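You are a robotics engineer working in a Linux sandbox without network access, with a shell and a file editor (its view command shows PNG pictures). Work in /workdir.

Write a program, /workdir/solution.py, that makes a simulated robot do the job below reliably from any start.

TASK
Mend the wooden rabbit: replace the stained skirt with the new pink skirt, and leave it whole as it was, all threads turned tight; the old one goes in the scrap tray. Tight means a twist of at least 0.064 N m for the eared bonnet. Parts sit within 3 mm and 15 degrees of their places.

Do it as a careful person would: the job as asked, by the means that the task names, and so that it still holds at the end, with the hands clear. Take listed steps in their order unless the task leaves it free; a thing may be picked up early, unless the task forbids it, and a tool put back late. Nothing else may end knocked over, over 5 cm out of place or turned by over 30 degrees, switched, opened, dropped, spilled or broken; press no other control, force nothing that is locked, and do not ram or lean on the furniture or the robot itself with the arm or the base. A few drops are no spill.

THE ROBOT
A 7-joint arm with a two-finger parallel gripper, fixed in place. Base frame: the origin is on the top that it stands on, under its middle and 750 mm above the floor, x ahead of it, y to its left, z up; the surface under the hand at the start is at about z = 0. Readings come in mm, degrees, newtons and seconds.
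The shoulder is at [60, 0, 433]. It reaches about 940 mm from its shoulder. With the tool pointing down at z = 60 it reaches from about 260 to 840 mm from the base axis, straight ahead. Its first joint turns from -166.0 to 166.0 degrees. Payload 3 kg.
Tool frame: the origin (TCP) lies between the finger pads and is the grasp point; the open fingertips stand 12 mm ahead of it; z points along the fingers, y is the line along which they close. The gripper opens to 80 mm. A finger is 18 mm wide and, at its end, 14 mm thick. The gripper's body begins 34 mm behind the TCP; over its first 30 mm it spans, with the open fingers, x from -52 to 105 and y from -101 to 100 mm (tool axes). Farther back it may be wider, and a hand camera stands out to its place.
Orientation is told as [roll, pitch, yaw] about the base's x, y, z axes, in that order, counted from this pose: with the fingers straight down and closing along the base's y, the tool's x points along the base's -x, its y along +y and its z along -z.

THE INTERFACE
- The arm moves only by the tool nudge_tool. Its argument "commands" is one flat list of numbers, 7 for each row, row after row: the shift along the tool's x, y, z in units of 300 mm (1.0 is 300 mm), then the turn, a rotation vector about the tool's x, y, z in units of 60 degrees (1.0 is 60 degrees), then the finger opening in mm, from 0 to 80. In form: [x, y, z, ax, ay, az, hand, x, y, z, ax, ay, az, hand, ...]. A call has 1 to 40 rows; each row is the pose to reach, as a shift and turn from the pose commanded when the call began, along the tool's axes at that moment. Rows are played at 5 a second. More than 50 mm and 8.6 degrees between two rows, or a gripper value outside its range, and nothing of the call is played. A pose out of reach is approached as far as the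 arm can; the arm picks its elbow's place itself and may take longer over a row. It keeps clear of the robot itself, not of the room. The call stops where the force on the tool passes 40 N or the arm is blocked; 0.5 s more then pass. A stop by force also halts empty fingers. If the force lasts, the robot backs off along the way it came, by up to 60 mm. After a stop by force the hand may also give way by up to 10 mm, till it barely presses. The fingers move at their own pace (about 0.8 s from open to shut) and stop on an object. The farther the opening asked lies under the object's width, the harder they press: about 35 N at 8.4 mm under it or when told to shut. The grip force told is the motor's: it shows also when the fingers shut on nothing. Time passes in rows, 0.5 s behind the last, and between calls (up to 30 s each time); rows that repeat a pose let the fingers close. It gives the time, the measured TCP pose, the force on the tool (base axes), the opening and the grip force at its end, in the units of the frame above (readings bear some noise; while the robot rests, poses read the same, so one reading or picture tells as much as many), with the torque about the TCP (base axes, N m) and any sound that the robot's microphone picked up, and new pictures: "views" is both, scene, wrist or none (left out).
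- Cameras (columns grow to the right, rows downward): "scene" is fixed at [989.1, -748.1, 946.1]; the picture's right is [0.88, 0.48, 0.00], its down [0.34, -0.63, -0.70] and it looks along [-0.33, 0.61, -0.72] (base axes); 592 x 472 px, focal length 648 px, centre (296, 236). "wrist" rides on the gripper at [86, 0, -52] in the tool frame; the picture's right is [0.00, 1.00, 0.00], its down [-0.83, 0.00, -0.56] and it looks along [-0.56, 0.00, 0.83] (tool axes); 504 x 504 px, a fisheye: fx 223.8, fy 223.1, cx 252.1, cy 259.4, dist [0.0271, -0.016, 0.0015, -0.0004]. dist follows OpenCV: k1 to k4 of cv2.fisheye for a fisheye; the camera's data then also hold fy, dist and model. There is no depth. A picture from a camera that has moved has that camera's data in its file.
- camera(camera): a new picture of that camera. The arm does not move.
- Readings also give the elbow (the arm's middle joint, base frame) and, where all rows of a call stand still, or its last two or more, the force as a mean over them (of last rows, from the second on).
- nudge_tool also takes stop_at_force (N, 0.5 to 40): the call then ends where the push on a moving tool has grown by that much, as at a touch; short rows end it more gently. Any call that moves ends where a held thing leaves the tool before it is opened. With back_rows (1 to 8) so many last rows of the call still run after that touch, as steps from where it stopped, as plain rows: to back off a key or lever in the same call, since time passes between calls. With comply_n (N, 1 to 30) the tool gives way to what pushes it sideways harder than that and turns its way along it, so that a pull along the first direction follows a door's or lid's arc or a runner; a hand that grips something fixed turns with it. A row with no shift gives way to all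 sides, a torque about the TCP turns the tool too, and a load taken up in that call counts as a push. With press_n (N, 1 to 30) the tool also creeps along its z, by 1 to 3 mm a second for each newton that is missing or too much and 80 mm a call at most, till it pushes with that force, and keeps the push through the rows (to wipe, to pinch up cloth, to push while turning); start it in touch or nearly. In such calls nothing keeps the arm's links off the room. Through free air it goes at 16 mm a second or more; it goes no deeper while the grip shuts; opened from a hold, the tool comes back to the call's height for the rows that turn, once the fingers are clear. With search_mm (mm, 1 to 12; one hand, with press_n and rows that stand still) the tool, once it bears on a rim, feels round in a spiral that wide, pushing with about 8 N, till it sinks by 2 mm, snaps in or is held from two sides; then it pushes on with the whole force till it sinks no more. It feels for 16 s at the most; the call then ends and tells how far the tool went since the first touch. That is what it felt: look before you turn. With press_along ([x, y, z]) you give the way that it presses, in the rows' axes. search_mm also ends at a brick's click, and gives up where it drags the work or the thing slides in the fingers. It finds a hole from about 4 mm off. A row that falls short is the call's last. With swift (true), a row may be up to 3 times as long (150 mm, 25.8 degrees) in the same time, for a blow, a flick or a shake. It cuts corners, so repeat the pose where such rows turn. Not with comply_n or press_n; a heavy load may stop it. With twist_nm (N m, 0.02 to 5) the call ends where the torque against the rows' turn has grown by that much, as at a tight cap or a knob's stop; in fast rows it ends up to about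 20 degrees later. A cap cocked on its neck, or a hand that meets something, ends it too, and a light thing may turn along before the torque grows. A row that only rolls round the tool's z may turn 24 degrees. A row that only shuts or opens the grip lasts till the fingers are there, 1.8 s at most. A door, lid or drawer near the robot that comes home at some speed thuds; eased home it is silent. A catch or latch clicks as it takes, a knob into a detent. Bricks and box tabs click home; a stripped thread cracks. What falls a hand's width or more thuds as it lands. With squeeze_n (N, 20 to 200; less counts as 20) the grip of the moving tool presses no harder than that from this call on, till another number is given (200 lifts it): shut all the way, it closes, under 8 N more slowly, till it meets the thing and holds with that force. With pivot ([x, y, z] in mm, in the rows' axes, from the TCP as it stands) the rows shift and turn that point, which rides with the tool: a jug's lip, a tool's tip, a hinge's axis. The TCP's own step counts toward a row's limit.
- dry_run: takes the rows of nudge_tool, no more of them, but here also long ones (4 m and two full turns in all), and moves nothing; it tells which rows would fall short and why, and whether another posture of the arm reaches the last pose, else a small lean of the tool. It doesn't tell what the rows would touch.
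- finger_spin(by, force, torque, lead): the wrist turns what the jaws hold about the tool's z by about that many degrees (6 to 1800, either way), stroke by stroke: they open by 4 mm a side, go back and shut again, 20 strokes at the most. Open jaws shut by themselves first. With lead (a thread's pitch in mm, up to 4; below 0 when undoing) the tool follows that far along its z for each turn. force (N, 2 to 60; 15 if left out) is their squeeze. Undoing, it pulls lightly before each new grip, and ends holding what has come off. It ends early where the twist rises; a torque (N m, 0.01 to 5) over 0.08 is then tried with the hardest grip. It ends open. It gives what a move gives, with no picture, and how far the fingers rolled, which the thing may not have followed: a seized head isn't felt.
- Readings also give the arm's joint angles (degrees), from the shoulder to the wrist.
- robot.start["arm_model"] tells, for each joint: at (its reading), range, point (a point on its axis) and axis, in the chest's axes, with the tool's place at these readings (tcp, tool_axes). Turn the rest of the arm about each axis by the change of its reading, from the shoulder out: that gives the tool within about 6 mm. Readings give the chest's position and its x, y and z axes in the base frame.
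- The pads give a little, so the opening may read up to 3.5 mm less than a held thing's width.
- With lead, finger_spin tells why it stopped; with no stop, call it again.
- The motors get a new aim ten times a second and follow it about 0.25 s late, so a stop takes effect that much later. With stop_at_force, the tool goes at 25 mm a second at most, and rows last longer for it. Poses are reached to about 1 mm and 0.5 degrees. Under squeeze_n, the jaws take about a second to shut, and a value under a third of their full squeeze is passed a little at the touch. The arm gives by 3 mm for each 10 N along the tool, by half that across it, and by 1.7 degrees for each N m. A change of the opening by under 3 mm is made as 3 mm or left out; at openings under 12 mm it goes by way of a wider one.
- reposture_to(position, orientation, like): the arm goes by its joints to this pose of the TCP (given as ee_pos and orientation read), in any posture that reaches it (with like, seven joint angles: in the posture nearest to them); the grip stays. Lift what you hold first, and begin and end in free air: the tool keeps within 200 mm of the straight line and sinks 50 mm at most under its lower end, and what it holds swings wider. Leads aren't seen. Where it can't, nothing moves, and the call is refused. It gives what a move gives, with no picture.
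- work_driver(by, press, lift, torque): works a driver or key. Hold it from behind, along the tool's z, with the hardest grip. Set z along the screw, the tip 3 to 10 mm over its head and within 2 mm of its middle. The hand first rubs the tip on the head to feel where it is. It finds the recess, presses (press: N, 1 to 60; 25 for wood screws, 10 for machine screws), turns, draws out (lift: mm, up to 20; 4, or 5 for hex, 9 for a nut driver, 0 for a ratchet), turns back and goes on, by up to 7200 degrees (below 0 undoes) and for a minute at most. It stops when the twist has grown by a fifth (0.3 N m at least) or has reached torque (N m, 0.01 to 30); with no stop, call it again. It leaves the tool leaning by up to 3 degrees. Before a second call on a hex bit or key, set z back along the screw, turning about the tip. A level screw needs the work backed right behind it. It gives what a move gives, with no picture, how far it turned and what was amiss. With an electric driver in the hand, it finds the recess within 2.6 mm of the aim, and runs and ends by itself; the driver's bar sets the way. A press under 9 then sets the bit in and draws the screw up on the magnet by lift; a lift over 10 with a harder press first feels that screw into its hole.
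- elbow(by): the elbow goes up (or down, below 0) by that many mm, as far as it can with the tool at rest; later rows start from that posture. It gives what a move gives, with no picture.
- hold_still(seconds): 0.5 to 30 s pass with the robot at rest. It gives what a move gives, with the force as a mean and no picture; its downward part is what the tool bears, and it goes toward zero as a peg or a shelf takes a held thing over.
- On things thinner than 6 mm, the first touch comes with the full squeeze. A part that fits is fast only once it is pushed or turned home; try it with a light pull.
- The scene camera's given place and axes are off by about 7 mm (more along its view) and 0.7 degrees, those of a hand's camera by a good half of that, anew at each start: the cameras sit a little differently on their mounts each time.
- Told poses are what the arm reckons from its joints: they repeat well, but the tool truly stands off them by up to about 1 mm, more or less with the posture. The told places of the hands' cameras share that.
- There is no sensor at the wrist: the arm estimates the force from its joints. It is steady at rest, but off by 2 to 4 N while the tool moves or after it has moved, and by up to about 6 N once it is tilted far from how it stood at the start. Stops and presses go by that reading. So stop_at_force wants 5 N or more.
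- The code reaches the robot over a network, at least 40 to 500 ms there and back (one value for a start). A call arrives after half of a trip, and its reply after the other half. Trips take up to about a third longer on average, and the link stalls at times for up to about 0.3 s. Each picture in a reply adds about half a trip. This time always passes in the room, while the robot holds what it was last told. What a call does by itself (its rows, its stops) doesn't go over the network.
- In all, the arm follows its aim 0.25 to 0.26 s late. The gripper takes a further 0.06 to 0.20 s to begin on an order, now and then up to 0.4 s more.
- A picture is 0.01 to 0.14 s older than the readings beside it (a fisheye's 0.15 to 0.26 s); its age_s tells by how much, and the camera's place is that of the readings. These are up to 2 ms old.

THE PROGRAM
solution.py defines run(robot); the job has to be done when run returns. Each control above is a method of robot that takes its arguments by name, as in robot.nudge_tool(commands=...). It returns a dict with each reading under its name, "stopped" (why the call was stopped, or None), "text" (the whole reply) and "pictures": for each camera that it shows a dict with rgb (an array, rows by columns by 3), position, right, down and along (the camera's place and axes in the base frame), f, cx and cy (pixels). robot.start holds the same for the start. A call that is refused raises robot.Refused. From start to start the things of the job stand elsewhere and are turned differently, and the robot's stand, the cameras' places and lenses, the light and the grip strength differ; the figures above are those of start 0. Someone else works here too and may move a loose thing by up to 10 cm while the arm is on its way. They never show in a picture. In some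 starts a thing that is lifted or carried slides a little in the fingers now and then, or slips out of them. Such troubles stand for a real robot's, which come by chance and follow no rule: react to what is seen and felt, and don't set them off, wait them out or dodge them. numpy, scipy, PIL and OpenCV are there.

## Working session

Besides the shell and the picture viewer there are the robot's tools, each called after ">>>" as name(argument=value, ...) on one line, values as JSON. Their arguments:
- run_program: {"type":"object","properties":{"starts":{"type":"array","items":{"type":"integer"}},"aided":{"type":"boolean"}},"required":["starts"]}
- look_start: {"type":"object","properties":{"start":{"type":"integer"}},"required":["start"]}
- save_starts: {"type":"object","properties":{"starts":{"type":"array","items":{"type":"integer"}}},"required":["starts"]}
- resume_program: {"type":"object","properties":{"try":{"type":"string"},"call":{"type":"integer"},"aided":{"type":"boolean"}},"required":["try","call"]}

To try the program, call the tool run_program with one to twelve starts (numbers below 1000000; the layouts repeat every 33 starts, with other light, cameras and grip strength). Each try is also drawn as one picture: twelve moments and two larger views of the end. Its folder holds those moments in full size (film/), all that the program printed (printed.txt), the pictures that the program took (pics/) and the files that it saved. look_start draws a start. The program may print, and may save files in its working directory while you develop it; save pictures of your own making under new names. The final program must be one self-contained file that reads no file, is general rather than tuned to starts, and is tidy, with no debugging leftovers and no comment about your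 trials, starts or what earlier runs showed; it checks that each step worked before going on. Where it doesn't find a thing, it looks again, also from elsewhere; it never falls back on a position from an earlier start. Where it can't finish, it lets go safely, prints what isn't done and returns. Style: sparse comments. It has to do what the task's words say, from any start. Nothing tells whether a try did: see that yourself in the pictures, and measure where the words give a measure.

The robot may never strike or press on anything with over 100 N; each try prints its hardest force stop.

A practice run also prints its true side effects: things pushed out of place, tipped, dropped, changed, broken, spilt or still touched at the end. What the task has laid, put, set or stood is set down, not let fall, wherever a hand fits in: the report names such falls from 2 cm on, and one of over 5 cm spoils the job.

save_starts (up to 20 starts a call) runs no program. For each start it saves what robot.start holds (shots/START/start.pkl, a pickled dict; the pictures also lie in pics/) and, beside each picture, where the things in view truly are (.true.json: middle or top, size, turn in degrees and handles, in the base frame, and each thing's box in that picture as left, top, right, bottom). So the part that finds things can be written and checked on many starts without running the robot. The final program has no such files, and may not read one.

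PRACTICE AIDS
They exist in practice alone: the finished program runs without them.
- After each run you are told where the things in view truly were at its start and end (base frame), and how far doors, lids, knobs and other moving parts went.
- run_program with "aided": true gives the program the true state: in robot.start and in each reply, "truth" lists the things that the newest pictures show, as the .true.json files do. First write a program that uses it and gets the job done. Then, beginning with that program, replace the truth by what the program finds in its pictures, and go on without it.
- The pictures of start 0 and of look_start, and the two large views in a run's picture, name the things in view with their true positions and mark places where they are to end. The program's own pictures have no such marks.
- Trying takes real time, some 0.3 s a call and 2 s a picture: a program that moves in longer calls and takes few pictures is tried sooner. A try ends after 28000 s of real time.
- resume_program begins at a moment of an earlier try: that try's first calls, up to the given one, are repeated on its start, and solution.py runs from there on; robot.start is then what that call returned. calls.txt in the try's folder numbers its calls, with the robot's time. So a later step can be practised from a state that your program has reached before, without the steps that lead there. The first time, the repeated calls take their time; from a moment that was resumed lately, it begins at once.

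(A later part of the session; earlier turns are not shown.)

```bash
cd /workdir; cat > dev/around.sh <<'E'
#!/bin/bash
# around.sh run pattern before after
grep -n -m${5:-1} -B${3:-10} -A${4:-10} "$2" /workdir/runs/$1/log.txt | cut -d: -f2- | sed 's/^[0-9]*-//; s/the force on the tool changed.*//; s/; the commanded.*//; s/{.stop_at_force.: \([0-9]*\)}/f\1/' | cut -c1-190
E
chmod +x dev/around.sh; for s in 3 5 6; do echo == $s; dev/around.sh 022_start$s "held thing" 9 14; done; echo == 2;  dev/around.sh 022_start2 "no clear" 12 1
```

```text
== 3
 7} [456.8, -175.9, 18.4] F [-0.5, 1.0, 1.0] Tz -0.2 w 66.0 [ -7  56 -18 105  20  69  -9] 
 5} [456.8, -176.0, 16.3] F [0.2, 0.3, 0.5] Tz -0.27 w 66.0 [ -7  56 -18 105  20  68  -9] 
  489     #262 nudge 1  [456.9, -176.0, 16.2] F [0.1, 0.1, 0.4] Tz -0.29 w 42.6 [ -7  56 -18 105  20  68  -9] 
 7} [456.6, -175.6, 70.1] F [0.7, 0.1, 0.1] Tz -0.37 w 42.6 [ -6  48 -20 109  18  72  -9] 
  494     #264 nudge 3  [457.0, -175.7, 150.6] F [0.6, 0.2, 0.8] Tz -0.31 w 42.6 [ -4  37 -22 114  15  78  -7] 
  494 PUT_ON held collar cpu 33
  495     #266 picture 38
  495   fit 0.94 like 0.69 moved [-0.3  0.3  1. ] collar at [ 456.6 -175.4  135.3] err [ 0.6 -0.4  1.3] df -0 tilt 1/0
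  498     #267 repos 0  [591.4, -97.4, 264.7] F [0.6, -0.9, 1.1] Tz -0.44 w 42.4 [ 21  29 -21 110 -31  74 -45] 
  500     #268 repos 0  [646.2, 7.6, 216.7] F [0.3, 0.4, 0.7] Tz -0.4 w 0.0 [ 24  35 -14 105 -37  65 -44] the held thing left the tool
  500 TROUBLE in put_on Slip('the held thing left the tool
  500 RECOVER held collar cpu 34
  501     #269 nudge 1  [646.1, 7.6, 216.7] F [0.3, 0.2, 0.6] Tz -0.43 w 75.9 [ 24  35 -14 105 -37  65 -44] 
 12} [646.3, 7.4, 218.3] F [0.0, 0.1, 0.4] Tz -0.35 w 75.9 [ 24  35 -14 105 -37  65 -44] 
  504     #271 repos 0  [574.6, 104.1, 339.7] F [0.7, -0.4, 0.7] Tz -0.33 w 75.9 [ 22  15  -4 112 -19  77 -34] 
  504   went way 0 of 674 cost 0.1 heading -120 dip 60 dq [0 0 0 0 0 0 0]
  505     #273 picture 39
  509     #274 repos 0  [570.9, -124.1, 335.9] F [2.2, -0.4, -1.6] Tz -0.17 w 75.9 [-10   4 -12 132  48  51  64] 
  509   went way 0 of 674 cost 0.6 heading 60 dip 55 dq [ 11   0 -11   0   1   1   0]
  510     #276 picture 40
  512     #277 repos 0  [634.3, 28.2, 375.5] F [-0.4, -0.1, 1.2] Tz -0.12 w 75.9 [ 16   8 -14 117   2  55  61] 
  512   went way 0 of 674 cost 0.5 heading 120 dip 90 dq [-1  0  1  0  0  0  0]
  513     #279 picture 41
  513   fit 0.36 like 0.27 moved [-4.1  4.9 -0. ] collar at [629.8 -57.2 110. ] err [-27.2 -95.2 110. ] df -115 tilt 0/0
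== 5
  150     #74 repos 0  [755.3, -43.2, 217.1] F [-0.2, -1.9, 0.0] Tz -0.01 w 49.5 [-11  41   9  91  -8  48   0] 
  150   went way 0 of 183 cost 0.5 heading -179 dip 90 dq [ 1  0 -1  0  0  0  0]
  151     #75 nudge 1  [755.3, -43.4, 217.0] F [-0.6, -1.9, 0.4] Tz -0.01 w 69.5 [-11  41   9  91  -8  48   0] 
  152     #77 picture 11
  152   fit 0.91 like 0.66 moved [-1.1 -0.1 -0.1] stand at [694.4 -45.2  -0.1] err [-0.6 -0.2 -0.1] df -2 tilt 0/0
  154     #78 nudge 2  [754.3, -36.5, 217.3] F [-1.1, -1.2, -0.2] Tz -0.07 w 69.5 [-12  41  10  92  -9  48  -7] 
 7} [694.9, -46.0, 217.4] F [0.9, -1.2, 0.0] Tz -0.12 w 69.5 [-14  32  11 108  -8  41  -8] 
 7} [695.0, -45.3, 141.7] F [-0.6, -0.8, 0.2] Tz 0.13 w 69.5 [-13  40   9 106 -10  34  -6] 
  162     #81 nudge 1  [695.0, -45.2, 141.7] F [-0.3, -1.1, 0.6] Tz 0.12 w 43.7 [-13  40   9 106 -10  34  -6] 
  164     #82 nudge 16 f6 [694.5, -45.9, 182.5] F [-1.3, -0.6, -0.4] Tz -0.03 w 22.7 [-14  36  10 108  -9  38  -7] stopped in row 9: the held thing left the tool
  164 TROUBLE in take_off Slip('the part slipped out of the fingers')
  164 RECOVER held head cpu 22
  166     #83 nudge 1  [694.4, -46.0, 182.8] F [-0.9, -0.7, -0.3] Tz -0.02 w 76.3 [-14  35  10 108  -9  38  -7] 
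 12} [694.5, -46.0, 217.3] F [-0.5, 0.1, -1.0] Tz -0.04 w 76.3 [-14  32  10 108  -8  41  -8] 
  169     #85 repos 0  [670.2, -46.6, 375.7] F [-0.1, -1.9, -0.5] Tz 0.05 w 76.3 [-10  14   6 109  -2  57  -3] 
  169   went way 0 of 592 cost 0.1 heading 180 dip 90 dq [0 0 0 0 0 0 0]
  170     #87 picture 12
  174     #88 repos 0  [707.7, 74.1, 339.3] F [-0.6, -0.7, 0.8] Tz 0.13 w 76.3 [  -7   17   15  117  -48   30 -105] 
  174   went way 0 of 592 cost 0.5 heading -30 dip 60 dq [-2  0  2  0  0  1  0]
  175     #90 picture 13
  177     #91 repos 0  [694.2, -70.0, 375.2] F [-0.8, -2.2, 0.7] Tz -0.07 w 76.3 [-33  21  29 102 -11  60 -89] 
  177   went way 0 of 592 cost 0.4 heading -90 dip 90 dq [ 1  0 -1  0  1  0  0]
  178     #93 picture 14
  178   fit 0.83 like 0.64 moved [-0.5 -0.6  0.2] head at [694.  -45.7 120.2] err [-0.5 -0.7  0.2] df -0 tilt 0/0
== 6
  292     #129 repos 0  [564.6, 3.2, 216.6] F [1.2, -0.1, 1.2] Tz -0.12 w 66.4 [   2   13    1  141 -128   31  -26] 
  292   went way 0 of 24 cost 3.0 heading -29 dip 40 dq [-1  0  1  0  0  0  0]
  293     #130 nudge 1  [565.0, 2.7, 217.1] F [0.9, 0.4, 1.3] Tz -0.27 w 72.4 [   2   13    1  141 -128   31  -27] 
  294     #132 picture 19
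  294   fit 0.88 like 0.56 moved [-0.3 -0.5  0.1] stand at [625.6 -31.1   0.1] err [-1.4 -0.1  0.1] df 0 tilt 0/0
  296     #133 nudge 1  [563.6, 1.3, 217.1] F [1.0, 0.9, 0.8] Tz -0.38 w 72.4 [   2   13    1  142 -129   30  -26] 
 7} [624.9, -32.0, 217.8] F [0.2, 1.1, 1.1] Tz -0.24 w 72.4 [  -1   20   -1  130 -130   25  -30] 
 7} [626.1, -31.8, 100.7] F [-0.7, 1.0, 0.5] Tz -0.1 w 72.4 [  -2   37    2  123 -140   34  -17] 
  307     #136 nudge 1  [626.1, -30.2, 101.0] F [1.8, 4.8, 0.6] Tz -0.07 w 48.4 [  -3   37    2  123 -141   34  -16] 
  311     #137 nudge 24 f6 [625.6, -33.0, 165.7] F [-0.4, -1.5, 1.3] Tz -0.28 w 33.8 [  -2   28    1  128 -136   30  -22] stopped in row 14: the held thing left the tool
  311 TROUBLE in take_off Slip('the part slipped out of the fingers')
  311 RECOVER held bodice cpu 28
  312     #138 nudge 1  [626.3, -32.7, 165.9] F [1.0, 0.1, 0.8] Tz -0.28 w 76.0 [  -2   28    0  127 -136   29  -22] 
 12} [625.7, -32.8, 217.0] F [0.6, 0.8, 0.4] Tz -0.23 w 76.0 [  -2   20   -1  130 -131   25  -29] 
  318     #140 repos 0  [475.1, -32.6, 336.0] F [1.4, 0.7, 0.0] Tz -0.2 w 76.0 [ -14  -10   -6  149 -126  -13  -70] 
  318   went way 0 of 655 cost 0.7 heading -0 dip 55 dq [ 2  0 -2  0 -1  0  1]
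  319     #142 picture 20
  323     #143 repos 0  [735.8, -173.3, 439.3] F [-0.6, 1.1, 3.3] Tz 0.02 w 76.0 [-17  18  10 102 -55  50 -30] 
  325     #144 repos 0  [674.2, -142.9, 339.7] F [0.6, -0.2, -0.6] Tz 0.04 w 76.0 [-20  41  14  71 -13  99  -6] 
  325   went way 0 of 655 cost 0.6 heading 180 dip 60 dq [ 1  0 -2  0  1  0 -1]
  326     #146 picture 21
  329     #147 repos 0  [700.8, 98.4, 336.3] F [1.1, -0.4, 2.6] Tz -0.03 w 76.0 [  6  40  16  74 -32  95 -35] 
  329   went way 0 of 655 cost 0.5 heading -120 dip 55 dq [ 1  0 -1  0  0  0  0]
  330     #149 picture 22
== 2
 7} [507.0, -313.5, 31.9] F [0.0, -0.4, 1.4] Tz -0.02 w 72.3 [ -3  54 -22 112 -63  37 -28] 
 5} [507.0, -313.7, 29.1] F [0.1, -0.6, 1.6] Tz -0.01 w 72.3 [ -3  55 -22 112 -63  37 -28] 
  420     #216 nudge 1  [507.0, -313.7, 29.0] F [0.1, -0.8, 1.7] Tz -0.01 w 49.8 [ -3  55 -22 112 -63  37 -28] 
 7} [506.9, -313.2, 70.3] F [-1.0, 0.2, 0.3] Tz -0.07 w 49.8 [ -2  48 -22 116 -63  38 -30] 
  424     #218 nudge 3  [506.4, -313.3, 149.9] F [-0.3, -0.5, 0.5] Tz -0.1 w 49.8 [ -1  36 -24 123 -62  42 -36] 
  424 PUT_ON held bodice cpu 34
  426     #220 picture 33
  426   fit 0.86 like 0.54 moved [-0.5 -0.2 -0. ] bodice at [ 506.1 -313.2  121.9] err [-0.9  0.5 -0.1] df -0 tilt 0/0
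  426     #221 REFUSED reposture_to it found no way there; nothing moved
  426     #222 REFUSED reposture_to it found no way there; nothing moved
  426     #223 REFUSED reposture_to it found no way there; nothing moved
  426     #224 REFUSED reposture_to it found no way there; nothing moved
  426 TROUBLE in put_on Trouble('the arm finds no clear way')
  426 RECOVER held bodice cpu 34
```

```bash
cd /workdir; ls src dev runs | head -120; wc -l src/*.py; cat src/00_head.py src/10_kin.py src/12_shapes.py
```

```text
dev:
around.sh
base0.py
c1.py
c10.py
c11.py
c12.py
c13.py
c14.py
c2.py
c3.py
c4.py
c5.py
c6.py
c7.py
c8.py
c9.py
cal.pkl
collect.py
collect2.py
collect3.py
collect4.py
dv.py
e1.py
e10.py
e11.py
e2.py
e3.py
e4.py
e5.py
e6.py
e7.py
e8.py
e9.py
lib.py
m1.py
m2.py
mk.sh
p1.py
p2.py
p3.py
p4.py
p5.py
p6.py
room0.pkl
room10.pkl
room11.pkl
room12.pkl
room15.pkl
room25.pkl
room30.pkl
room8.pkl
shape.py
sol.py
summ.py
tail.py
vz.py

runs:
003_start0
004_start0
005_start0
006_start0
007_start0
008_start0
009_start0
010_start0
011_start0
012_start0
013_start12
013_start30
014_start0
015_start0
016_start0
016_start30
017_start1
017_start10
017_start11
017_start12
017_start13
017_start15
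017_start16
017_start18
017_start20
017_start25
017_start7
017_start8
018_start0
018_start10
018_start11
018_start12
018_start15
018_start25
018_start30
018_start8
019_start30
019_start8
020_start30
020_start8
021_start0
022_start1
022_start2
022_start3
022_start4
022_start5
022_start6

src:
00_head.py
10_kin.py
12_shapes.py
15_view.py
17_fit.py
20_arm.py
30_room.py
40_plan.py
50_ways.py
60_bench.py
70_look.py
80_job.py
   55 src/00_head.py
  102 src/10_kin.py
  101 src/12_shapes.py
   83 src/15_view.py
  181 src/17_fit.py
  109 src/20_arm.py
   95 src/30_room.py
  110 src/40_plan.py
   73 src/50_ways.py
   76 src/60_bench.py
  128 src/70_look.py
  213 src/80_job.py
 1326 total
"""Mend the wooden rabbit: take it apart, swap the stained skirt for the pink one, rebuild it."""
import copy
from dataclasses import dataclass, replace
from itertools import product

import cv2
import numpy as np
from scipy import ndimage
from scipy.spatial.transform import Rotation

UP = np.array([0.0, 0.0, 1.0])
DOWN = np.diag([-1.0, 1.0, -1.0])
CAMERA = np.array([86.0, 0, -52])
CAMERA_AXES = np.array([[0, 1, 0], [-0.828, 0, -0.561], [-0.561, 0, 0.828]])


class Trouble(Exception):
    """A step that did not work out."""


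def unit(v):
    return v / np.maximum(np.linalg.norm(v, axis=-1, keepdims=True), 1e-9)


def wrap(angle, period=360):
    return (angle + period / 2) % period - period / 2


def ray(heading):
    h = np.radians(heading)
    return np.stack([np.cos(h), np.sin(h), 0 * h], -1)


def bearing(v):
    return np.degrees(np.arctan2(v[1], v[0]))


def at(p, z):
    return np.array([p[0], p[1], z], float)


def turn(rotvec):
    return Rotation.from_rotvec(rotvec, degrees=True).as_matrix()


def rotvec(R):
    return Rotation.from_matrix(R).as_rotvec(degrees=True)


def aim(heading, dip):
    """Tool axes for fingers that point along a heading, dip degrees below level, camera on top."""
    u, d = ray(heading), np.radians(dip)
    z = u * np.cos(d) - UP * np.sin(d)
    x = u * np.sin(d) + UP * np.cos(d)
    return np.stack([x, np.cross(z, x), z], -1)


# ---------------------------------------------------------------- the arm's shape and reach

# Spheres (joints before it, x, y, z, radius) with the arm straight up, from the shoulder.
LINK_SPHERES = np.array([
    (0, -30, 0, -270, 95), (0, 0, 0, -170, 70), (1, 0, -30, -80, 65), (1, 0, -65, 0, 65),
    (2, 0, 65, 0, 65), (2, 0, 25, 90, 65), (2, 0, 0, 170, 62), (3, 20, 15, 240, 62),
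    (3, 82, 55, 316, 58), (4, 82, -55, 316, 58), (4, 20, -15, 390, 60), (5, 0, 0, 470, 60),
    (5, 0, 40, 530, 50), (5, 0, 75, 590, 38), (5, 0, 80, 640, 42), (5, 0, 80, 700, 52),
    (6, 0, 0, 700, 54), (6, -45, 0, 700, 52), (6, -88, 0, 660, 50), (6, -88, 0, 715, 50),
    (7, -88, 0, 775, 47)], float)
PALM_SPHERES = np.array(
    [(0, y, z, 24) for y in np.linspace(-82, 82, 7) for z in (-54, -82)]
    + [(-41, 0, -57, 17), (-41, 0, -76, 17), (93, 0, -63, 21), (60, 0, -82, 12),
       (-14, -66, -116, 24), (14, -66, -116, 24)], float)


def hand_spheres(opening):
    half = opening / 2
    fingers = [(0, s * (half + y), z, r) for s in (-1, 1) for y, z, r in ((7, 3, 11), (9, -11, 12), (15, -25, 13))]
    return np.vstack([PALM_SPHERES, fingers])


class Kinematics:
    """Works on many postures at once; angles in degrees."""

    def __init__(self, start):
        model = start["arm_model"]
        axes, origin = np.array(start["chest axes"]).T, np.array(start["chest position"])
        self.limits = np.array(model["range"])
        self.points = np.array(model["point"]) @ axes.T + origin
        self.axes = unit(np.array(model["axis"]) @ axes.T)
        self.tcp, self.tool = axes @ model["tcp"] + origin, axes @ np.array(model["tool_axes"]).T
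        tcp, tool, points, axes = self.forward(-np.array([model["at"]]))
        self.tcp, self.tool, self.points, self.axes = tcp[0], tool[0], points[0], axes[0]
        self.shoulder = self.points[1]

    def frames(self, q):
        R, t = [np.tile(np.eye(3), (len(q), 1, 1))], [np.zeros((len(q), 3))]
        for axis, point, angle in zip(self.axes, self.points, np.radians(q).T):
            K = np.cross(np.eye(3), axis)
            Q = np.eye(3) + np.sin(angle)[:, None, None] * K + (1 - np.cos(angle))[:, None, None] * (K @ K)
            R.append(R[-1] @ Q)
            t.append(t[-1] + (R[-2] - R[-1]) @ point)
        return np.stack(R, 1), np.stack(t, 1)

    def forward(self, q):
        R, t = self.frames(q)
        points = np.einsum("njab,jb->nja", R[:, :7], self.points) + t[:, :7]
        axes = np.einsum("njab,jb->nja", R[:, :7], self.axes)
        return R[:, 7] @ self.tcp + t[:, 7], R[:, 7] @ self.tool, points, axes

    def margin(self, q):
        return np.minimum(q - self.limits[:, 0], self.limits[:, 1] - q).min(-1)

    def inverse(self, p, R, q, steps=12, settle=0):
        """Postures near q that reach the poses; the first `settle` steps also seek the middle of the ranges."""
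        q = np.array(q, float)
        low, high = self.limits.T
        for i in range(settle + steps + 1):
            tcp, tool, points, axes = self.forward(q)
            miss = np.hstack([(p - tcp) / 300, np.radians(rotvec(R @ tool.transpose(0, 2, 1)))])
            if i == settle + steps:
                return q, np.linalg.norm(miss, axis=1) < 0.004
            J = np.concatenate([np.cross(axes, tcp[:, None] - points) / 300, axes], 2)
            Jt = J.transpose(0, 2, 1)
            away = 1.2 * (np.exp((low - q) / 4) - np.exp((q - high) / 4)) * (i < settle + steps - 3)
            if i < settle:
                away = 0.6 * (np.exp((low - q) / 18) - np.exp((q - high) / 18))
                away[:, 2] -= q[:, 2] / 900
            rest = miss[..., None] - Jt @ away[..., None]
            step = (J @ np.linalg.solve(Jt @ J + 5e-4 * np.eye(6), rest))[..., 0] + away
            step *= np.minimum(1, 0.4 / np.maximum(np.abs(step).max(1, keepdims=True), 1e-9))
            q += np.degrees(step)
            if i < settle / 2:
                q[:, 6] = wrap(q[:, 6] - self.limits[6].mean()) + self.limits[6].mean()
                q[:, :6] = np.clip(q[:, :6], low[:6], high[:6])
            else:
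                q = np.clip(q, low, high)

    def seeds(self, p):
        """A few first guesses for each place: elbow above, swung to either side, and wrist flipped."""
        shapes = np.array([(0, 30, 0, 120, 0, 45, 0), (-25, 50, 15, 110, 90, 70, 25), (25, 50, -15, 110, -90, 70, -25),
                           (-60, 50, 50, 150, 60, 100, -60), (60, 50, -50, 150, -60, 100, -30),
                           (-45, 15, 55, 150, 150, -20, -45), (45, 15, -55, 150, -150, -20, -45)], float)
        q = np.tile(shapes, (len(p), 1, 1))
        q[..., 0] += bearing((p - self.shoulder).T)[:, None]
        return np.clip(q, *self.limits.T)

    def spheres(self, q, opening):
        R, t = self.frames(q)
        link = LINK_SPHERES[:, 0].astype(int)
        hand = hand_spheres(opening)
        links = np.einsum("nsab,sb->nsa", R[:, link], LINK_SPHERES[:, 1:4] + self.shoulder) + t[:, link]
        hands = (hand[:, :3] @ self.tool.T + self.tcp) @ R[:, 7].transpose(0, 2, 1) + t[:, 7, None]
        return np.concatenate([links, hands], 1), np.r_[LINK_SPHERES[:, 4], hand[:, 3]]

    @staticmethod
    def self_gap(centres, radii):
        gaps = np.linalg.norm(centres[:, :7, None] - centres[:, None, 13:], axis=-1)
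        return (gaps - radii[:7, None] - radii[13:]).min((1, 2))


# ---------------------------------------------------------------- the things of the job

TABLE, GREEN, GREY, WHITE, PINK, BLUE, YELLOW, STAINED, BEIGE, SLATE, PURPLE, DARK, STEEL = range(13)
# Logarithms of red to green, of blue to green, and of the brightness to the table's.
TONES = {TABLE: (0.26, -0.37, 0), GREEN: (-0.39, -0.44, -0.45), GREY: (0.05, -0.04, 0), WHITE: (0.02, -0.05, 0.4),
         PINK: (0.39, 0.1, 0), BLUE: (-0.42, 0.3, -0.1), YELLOW: (0.1, -0.44, 0), STAINED: (0.19, -0.06, -0.2),
         BEIGE: (0.07, -0.16, 0), SLATE: (-0.04, 0.02, -0.35)}


def drum(colour, low, high, foot, top=None):
    flare = 0 if top is None else top - foot
    return colour, low * UP, np.diag([1.0, 1, high - low]), (foot ** 2, 2 * foot * flare, flare ** 2), (0, 1)


def blob(colour, centre, radii, spin=(0, 0, 0), span=(-1, 1)):
    return colour, np.array(centre, float), turn(spin) * radii, (1, 0, -1), span


def pair(colour, centre, radii, spin=(0, 0, 0)):
    return [blob(colour, np.multiply(centre, (1, s, 1)), radii, np.multiply(spin, (s, 1, s))) for s in (1, -1)]


def slat(centre, radii, spin):
    return SLATE, np.array(centre, float), turn(spin) * radii, (1, 0, 0), (-1, 1)


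def bore(height):
    return drum(DARK, -0.05, height + 0.05, 3.4)


def skirt(cloth, band):
    return [drum(cloth, 0, 14, 28), drum(cloth, 14, 38.3, 28, 20.1), drum(band, 38.3, 50, 17.4), bore(50)]


# Solids in each thing's own axes: x to its front, z up from the middle of its foot.
SHAPES = {
    "stand": [drum(GREEN, 0, 9.2, 52), drum(GREY, 9, 22, 18.6), *pair(GREY, (25.5, 11.8, 16.8), (18.2, 8.4, 5)),
              drum(STEEL, 22, 169.3, 3), drum(STEEL, 169.3, 171, 3, 2.2)],
    "stained skirt": skirt(STAINED, BEIGE),
    "pink skirt": skirt(PINK, WHITE),
    "bodice": [drum(BLUE, 0, 26.8, 16, 17.8), drum(BLUE, 26.8, 38, 17.8, 12.6), bore(38),
               *pair(BLUE, (0, 19.6, 28.2), (6.6, 5.9, 7)),
               *pair(GREY, (6, 21.2, 20.2), (4.8, 4.3, 13.5), (0, -31, 0)),
               *pair(GREY, (16.8, 14.9, 11.6), (10.4, 5.3, 3.5), (0, 0, -36))],
    "collar": [drum(WHITE, 0, 10, 21.2), bore(10)],
    "head": [blob(GREY, (0, 0, 20.7), (22.7, 22.7, 22.7), span=(-0.912, 0.85)), bore(40),
             blob(WHITE, (17.9, 0, 15.6), (12.5, 11.8, 9.2)), blob(PINK, (29.3, 0, 15), (2.3, 3, 2.5)),
             *pair(DARK, (18.4, 9.4, 27.7), (2.6, 2.6, 2.6))],
    "bonnet": [drum(YELLOW, 0, 3.1, 27), drum(PURPLE, 3.1, 7.9, 15.6), drum(YELLOW, 7.9, 17.4, 14.8),
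               drum(YELLOW, 17.4, 21.5, 14.8, 11.9), *pair(GREY, (0, 9.4, 42), (3.6, 6.9, 24.7), (-9, 0, 0)),
               *pair(PINK, (2.1, 9.7, 43.7), (2, 4.3, 18), (-9, 0, 0))],
    "tray": [slat((0, 0, 2), (2, 50, 59), (0, 90, 0)),
             *(slat((0, y, 11), (12, 2.5, 59), (0, 90, 0)) for y in (-48.5, 48.5)),
             *(slat((x, 0, 11), (2.5, 12, 49), (90, 0, 0)) for x in (-58.5, 58.5))],
}
SIZES = {"stand": (52, 171), "stained skirt": (28, 50), "pink skirt": (28, 50), "bodice": (29, 38),
         "collar": (22, 10), "head": (31, 40), "bonnet": (27, 66), "tray": (78, 22)}
MOUNT_PLAY = np.array([4, 4, 4, 0.5, 0.5, 0.5])


class Thing:
    def __init__(self, name, p, facing=0):
        self.name, self.shape = name, SHAPES[name]
        self.radius, self.height = SIZES[name]
        self.colour = self.shape[0][0]
        self.reach = np.hypot(self.radius, self.height / 2) + 1
        self.p, self.R = np.array(p, float), turn(facing * UP)

    @property
    def middle(self):
        return self.p + self.R[:, 2] * self.height / 2

    @property
    def facing(self):
        return bearing(self.R[:, 0])

    def cage(self):
        ring = ray(np.arange(0, 360, 30)) * self.radius
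        return np.vstack([ring, ring + self.height * UP]) @ self.R.T + self.p

    def footprint(self, points):
        """How far beside the thing the points lie."""
        x, y, _ = np.moveaxis((points - self.p) @ self.R, -1, 0)
        return np.maximum(np.abs(x) - 60, np.abs(y) - 50) if self.name == "tray" else np.hypot(x, y) - self.radius

    def distance(self, points):
        x, y, z = np.moveaxis((points - self.p) @ self.R, -1, 0)
        if self.name == "tray":
            return np.hypot(np.abs(np.maximum(np.abs(x) - 58.5, np.abs(y) - 48.5)), np.maximum(z - 20.5, 0)) - 1.5
        bulk = [(52, 10), (42, 22), (3, 171)] if self.name == "stand" else [(self.radius, self.height)]
        return np.min([np.hypot(np.maximum(np.hypot(x, y) - radius, 0), np.maximum(np.maximum(z - height, -z), 0))
                       for radius, height in bulk], 0)

    def shift(self, by, spin=np.eye(3), pivot=0):
        self.p, self.R = spin @ (self.p - pivot) + pivot + by, spin @ self.R
        return self

    def copy(self):
        return copy.copy(self)
```

```bash
cd /workdir; cat src/15_view.py src/17_fit.py
```

```text
# ---------------------------------------------------------------- pictures

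def colour_cast(picture):
    """The tint of the bright, nearly grey pixels."""
    pixels = cv2.resize(picture["rgb"], None, fx=0.25, fy=0.25, interpolation=cv2.INTER_AREA).reshape(-1, 3)
    pixels = pixels[(pixels.max(1) < 245) & (pixels.min(1) > 20)].astype(float)
    tints, tint = np.log(pixels / pixels[:, 1:2]), np.zeros(3)
    for width in (0.2, 0.15, 0.1, 0.07, 0.05):
        weights = np.exp(-((tints - tint) ** 2).sum(1) / width ** 2 / 2) * pixels[:, 1] ** 3
        tint = weights @ tints / weights.sum()
    return np.exp(tint)


class View:
    """A picture with its camera. A mount corrects the camera's place and turn, in its own axes."""

    def __init__(self, picture, cast, mount=np.zeros(6), opening=80):
        self.picture, self.opening, self.dist = picture, opening, picture.get("dist")
        self.centre = np.array([picture["cx"], picture["cy"]])
        self.focal = np.array([picture["f"], picture.get("fy", picture["f"])])
        self.rgb = (picture["rgb"] / cast).astype(np.float32)
        red, green, blue = np.moveaxis(cv2.GaussianBlur(self.rgb, (0, 0), 0.7) + 8, -1, 0)
        self.tone = np.log(np.dstack([red / green, blue / green, (red + green + blue) / 3]))
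        wood = np.linalg.norm(self.tone[..., :2] - TONES[TABLE][:2], axis=-1) < 0.08
        light = np.median(self.tone[wood, 2]) if wood.sum() > 2000 else np.log(115)
        self.tone[..., 2] -= light
        self.contrast = self.rgb @ np.float32([[0.8, 0.5, 0.25], [-0.8, 0.5, 0.25], [0, -1, 0.25]]) * float(115 / np.exp(light))
        self.likenesses = {}
        self.remount(mount)

    def remount(self, mount):
        axes = Rotation.from_matrix([self.picture[key] for key in ("right", "down", "along")]).as_matrix()
        self.origin, self.axes = self.picture["position"] + mount[:3] @ axes, turn(mount[3:]) @ axes
        self.open = np.ones(self.rgb.shape[:2], np.float32)
        if self.dist is not None:
            pixels = np.dstack(np.indices(self.open.shape)[::-1])
            x, y, z = np.moveaxis(self.rays(pixels) @ axes.T @ CAMERA_AXES, -1, 0)
            lens = CAMERA + mount[:3] @ CAMERA_AXES
            depth = (8 - lens[0]) / np.minimum(x, -1e-3)
            ahead, aside = lens[2] + z * depth, np.abs(lens[1] + y * depth) - self.opening / 2
            finger = (ahead < 16) & (aside > -7) & (aside < 20 - np.minimum(ahead, 0))
            self.open *= ~finger & (ahead > -27) & (np.linalg.norm(pixels - self.centre, axis=-1) < 243)

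    def stretch(self, angle):
        return np.polyval([*self.dist[::-1], 1], angle ** 2)

    def project(self, points, mount=None):
        d = (points - self.origin) @ self.axes.T
        if mount is not None:
            d = (d - mount[:3]) @ turn(mount[3:]).T
        if self.dist is None:
            return d[..., :2] / np.maximum(d[..., 2:], 1e-3) * self.focal + self.centre
        side = np.hypot(d[..., :1], d[..., 1:2]) + 1e-9
        angle = np.minimum(np.arctan2(side, d[..., 2:]), 1.5)
        return d[..., :2] * (angle * self.stretch(angle) / side) * self.focal + self.centre

    def rays(self, pixels):
        xy = (pixels - self.centre) / self.focal
        if self.dist is None:
            return unit(np.concatenate([xy, np.ones_like(xy[..., :1])], -1)) @ self.axes
        bent = angle = np.linalg.norm(xy, axis=-1, keepdims=True)
        for _ in range(3):
            angle = bent / self.stretch(angle)
        return np.concatenate([unit(xy) * np.sin(angle), np.cos(angle)], -1) @ self.axes

    def likeness(self, colour):
        if colour not in self.likenesses:
            spread = 0.045 + 0.13 * np.abs(TONES[colour][:2]), 0.8 if colour in (TABLE, SLATE) else 0.35
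            off = (self.tone - np.float32(TONES[colour])) / np.hstack(spread).astype(np.float32)
            self.likenesses[colour] = np.exp(-(off ** 2).sum(-1) / 2)
        return self.likenesses[colour]

    def sample(self, image, points):
        """The image's values at the points, and whether the points are in sight."""
        pixels = self.project(points)
        seen = lookup(self.open, pixels)
        return lookup(image, pixels), seen > 0.99


def lookup(image, pixels, method=cv2.INTER_LINEAR):
    return cv2.remap(image, pixels.astype(np.float32), None, method)


# ---------------------------------------------------------------- matching shapes to pictures

def hit(solid, origin, rays):
    """How far each ray goes to a solid x² + y² <= a + bz + cz², low <= z <= high."""
    _, centre, axes, (a, b, c), (low, high) = solid
    inverse = np.linalg.inv(axes)
    (ox, oy, oz), (dx, dy, dz) = inverse @ (origin - centre), inverse @ rays.T
    A, B = dx * dx + dy * dy - c * dz * dz, ox * dx + oy * dy - (c * oz + b / 2) * dz
    C = ox * ox + oy * oy - a - b * oz - c * oz * oz
    with np.errstate(invalid="ignore", divide="ignore"):
        side, cap = (-B - np.sqrt(B * B - A * C)) / A, (np.where(dz < 0, high, low) - oz) / dz
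        z = oz + side * dz
        depth = np.where((A * cap + 2 * B) * cap + C <= 0, cap, np.where((z >= low) & (z <= high), side, np.inf))
    return np.where(depth > 0, depth, np.inf)


class Sketch:
    """How the things should look in a view; `others` only hide them."""

    def __init__(self, view, things, others=(), size=170):
        corners = view.project(np.vstack([thing.cage() for thing in things]))
        low, high = np.maximum(corners.min(0) - 5, 0), np.minimum(corners.max(0) + 5, view.rgb.shape[1::-1])
        high = np.maximum(high, low + 5)
        self.step = np.sqrt(np.prod(high - low)) / size
        self.pixels = np.stack(np.meshgrid(*(np.arange(a, b, self.step) for a, b in zip(low, high))), -1)
        self.view, self.rays, self.middle = view, view.rays(self.pixels), things[0].middle
        self.depth = np.full(self.rays.shape[:2], np.inf)
        self.colour, self.owner, self.solid = np.full((3, *self.depth.shape), -1)
        for i, thing in enumerate([*things, *others]):
            sight = thing.middle - view.origin
            near = self.rays @ sight > np.sqrt(max(sight @ sight - thing.reach ** 2, 0))
            if near.any():
                origin, rays = (view.origin - thing.p) @ thing.R, self.rays[near] @ thing.R
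                depths = np.array([hit(solid, origin, rays) for solid in thing.shape])
                front = depths.min(0) < self.depth[near]
                near[near] = front
                self.depth[near], self.owner[near] = depths.min(0)[front], i
                self.solid[near] = depths.argmin(0)[front]
                self.colour[near] = np.array([solid[0] for solid in thing.shape])[depths.argmin(0)[front]]
        self.open = lookup(view.open, self.pixels) > 0.99
        self.mine = (self.owner >= 0) & (self.owner < len(things))

    def patches(self):
        """Sample points for each colour of the things, and for the table round them."""
        reach = np.linalg.norm(self.middle - self.view.origin) / self.view.focal[0] * self.step
        rim = (self.owner < 0) & (ndimage.distance_transform_edt(~self.mine) * reach < 9)
        depth = np.where(rim, self.view.origin[2] / np.maximum(-self.rays[..., 2], 0.1), self.depth)
        for colour in TONES:
            patch = rim if colour == TABLE else self.mine & (self.colour == colour)
            if patch.sum() > 4:
                points = self.view.origin + self.rays[patch] * depth[patch][:, None]
                yield colour, np.sqrt(len(points)), points[::len(points) // 70 + 1]

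    def outline(self):
        """Points where a colour ends: their places, outward normals in the picture, and owners."""
        found, cross = [], cv2.getStructuringElement(cv2.MORPH_CROSS, (3, 3))
        for colour in np.unique(self.colour[self.mine]):
            patch = (self.colour == colour) & self.mine
            beside = cv2.erode(np.where(self.colour == colour, 1e6, np.minimum(self.depth, 1e5)), cross)
            edge = patch & (beside < 1e6) & (beside > self.depth - 1.5) & self.open
            slope = np.gradient(cv2.GaussianBlur(patch.astype(np.float32), (0, 0), 1.5))
            normal = -unit(np.stack(slope[::-1], -1)[edge])
            pixels = self.pixels[edge] + normal * np.abs(normal).max(1, keepdims=True) * self.step / 2
            places = self.view.origin + self.view.rays(pixels) * self.depth[edge][:, None]
            found.append((places, normal, self.owner[edge]))
        return [np.concatenate(column) for column in zip(*found)] or [np.zeros((0, 3)), np.zeros((0, 2)), np.zeros(0, int)]


def nearest_edges(view, pixels, normals, window):
    """For each pixel, how far along its normal the picture has an edge, and how clear that is."""
    steps = np.arange(-window - 1, window + 1.01, 0.5)
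    lines = pixels[:, None] + steps[:, None] * normals[:, None]
    profile = sum(lookup(view.contrast, lines + s * normals[:, None, ::-1] * (1, -1), cv2.INTER_CUBIC) for s in (-1, 0, 1)) / 3
    slope = np.linalg.norm(profile[:, 2:] - profile[:, :-2], axis=-1)
    before, middle, after = slope[:, :-2], slope[:, 1:-1], slope[:, 2:]
    peaks = middle * (middle >= before) * (middle > after)
    best = np.arange(len(pixels)), (peaks * np.exp(-(steps[2:-2] / window) ** 2)).argmax(1)
    fine = (after[best] - before[best]) / np.maximum(4 * (2 * middle[best] - before[best] - after[best]), 1e-6)
    return steps[2:-2][best[1]] + np.clip(fine, -0.25, 0.25), np.clip(peaks[best] / 12 - 0.2, 0, 1)


def fit(views, groups, play, others=(), mount=None, windows=(5, 3, 2), frame=np.eye(3)):
    """Moves each group of things, as one body, until its outline lies on the edges in the views.

    `play` is how freely a group may shift and turn along the frame's axes. A given camera mount is corrected too.
    Tells for each group which share of its outline was found."""
    things = [thing for group in groups for thing in group]
    member = np.repeat(np.arange(len(groups)), [len(group) for group in groups])
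    spread = np.r_[np.tile(play, len(groups)), MOUNT_PLAY * (mount is not None)].reshape(-1, 6)
    free, total = spread > 0, np.zeros_like(spread)
    for window in windows:
        pivots = np.array([group[0].middle for group in groups])
        marks = []
        for view in views:
            for i, group in enumerate(groups):
                places, normals, _ = Sketch(view, group, [*others, *(t for t, k in zip(things, member) if k != i)]).outline()
                if len(places):
                    pixels = view.project(places)
                    offsets, weights = nearest_edges(view, pixels, normals, window)
                    marks.append((view, i, places - pivots[i], normals, (pixels * normals).sum(1) + offsets, weights))
        if not marks:
            return np.zeros(len(groups))

        def misses(x):
            change = np.zeros_like(spread)
            change[free] = x * spread[free]
            change[:-1] = (change[:-1].reshape(-1, 3) @ frame.T).reshape(-1, 6)
            return change, [
                (view.project(arms @ turn(change[i, 3:]).T + pivots[i] + change[i, :3], change[-1]) * normals).sum(1) - goal
                for view, i, arms, normals, goal, _ in marks]

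        weights = np.concatenate([mark[-1] for mark in marks])
        x = np.zeros(free.sum())
        errors = np.concatenate(misses(x)[1])
        J = np.stack([np.concatenate(misses(0.01 * e)[1]) - errors for e in np.eye(len(x))], 1) / 0.01
        for scale in np.array([1, 0.5, 0.25, 0.2, 0.2]) * window:
            Jw = J.T * weights / (1 + ((errors + J @ x) / scale) ** 2) ** 2 / 4
            x = -np.linalg.solve(Jw @ J + np.eye(len(x)), Jw @ errors + total[free])
        total[free] += x
        change, errors = misses(x)
        for thing, i in zip(things, member):
            thing.shift(change[i, :3], turn(change[i, 3:]), pivots[i])
        if mount is not None:
            mount += change[-1]
            for view in views:
                view.remount(mount)
    hits = [[(np.abs(e) < 1) & (mark[-1] > 0.2) for e, mark in zip(errors, marks) if mark[1] == i] for i in range(len(groups))]
    return np.array([np.concatenate(h).mean() if h else 0 for h in hits])


def resemblance(views, group, others=(), shifts=np.zeros((1, 3)), rim=True):
    """How well the colours in the views agree with the group, for each shift of it; 0 to 1."""
    score, seen, full = np.zeros(len(shifts)), np.zeros(len(shifts)), 1e-6
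    for view in views:
        patches = [patch for patch in Sketch(view, group, others, size=55).patches() if rim or patch[0] != TABLE]
        for colour, weight, points in patches:
            values, visible = view.sample(view.likeness(colour), points + shifts[:, None])
            weight = weight / sum(patch[1] for patch in patches)
            score += weight * (values * visible).mean(1)
            seen += weight * visible.mean(1)
            full += weight
    return score / np.maximum(seen, 0.5 * min(full, 1) + 1e-6)


def square(half, step):
    side = np.arange(-half, half + step / 2, step)
    return np.stack(np.meshgrid(side, side, [0.0], indexing="ij"), -1)[:, :, 0]


def sightings(views, thing, centre, reach, count):
    """The places where the table shows most of the thing's main colour."""
    grid = square(reach, 5) + at(centre, min(thing.height / 3, 15) if thing.name != "stand" else 5)
    values, seen = np.moveaxis([view.sample(view.likeness(thing.colour), grid) for view in views], 1, 0)
    share = (values * seen).sum(0) / np.maximum(seen.sum(0), 0.6 * len(views))
    share = ndimage.gaussian_filter(share, thing.radius / 12) - 0.5 * ndimage.gaussian_filter(share, thing.radius / 4)
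    peaks = (share == ndimage.maximum_filter(share, 9)) & (share > 0.02)
    return [at(p, thing.p[2]) for p in grid[peaks][np.argsort(-share[peaks])[:count]]]


def search(views, group, centre, reach, others=(), count=6):
    """Moves an upright group to where it is most like the views; tells how like."""
    lead = group[0]

    def trial(p, spin, half, step):
        moved = [thing.copy().shift(at(p - lead.p, 0), turn(spin * UP), lead.p) for thing in group]
        shifts = square(half, step).reshape(-1, 3)
        scores = resemblance(views, moved, others, shifts)
        return scores.max(), tuple(moved[0].p + shifts[scores.argmax()]), spin

    spins = {"tray": range(0, 180, 15), "collar": [0]}.get(lead.name, [0] if "skirt" in lead.name else range(0, 360, 20))
    rough = range(0, 180, 45) if lead.name == "tray" else [0]
    trials = [trial(p, spin, 24, 4) for p in sightings(views, lead, centre, reach, count) for spin in rough]
    if not trials:
        return 0
    score, p, spin = max(trial(np.array(max(trials)[1]), spin, 12, 2) for spin in spins)
    by, pivot = at(p - lead.p, 0), lead.p
    for thing in group:
        thing.shift(by, turn(spin * UP), pivot)
    return score
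```

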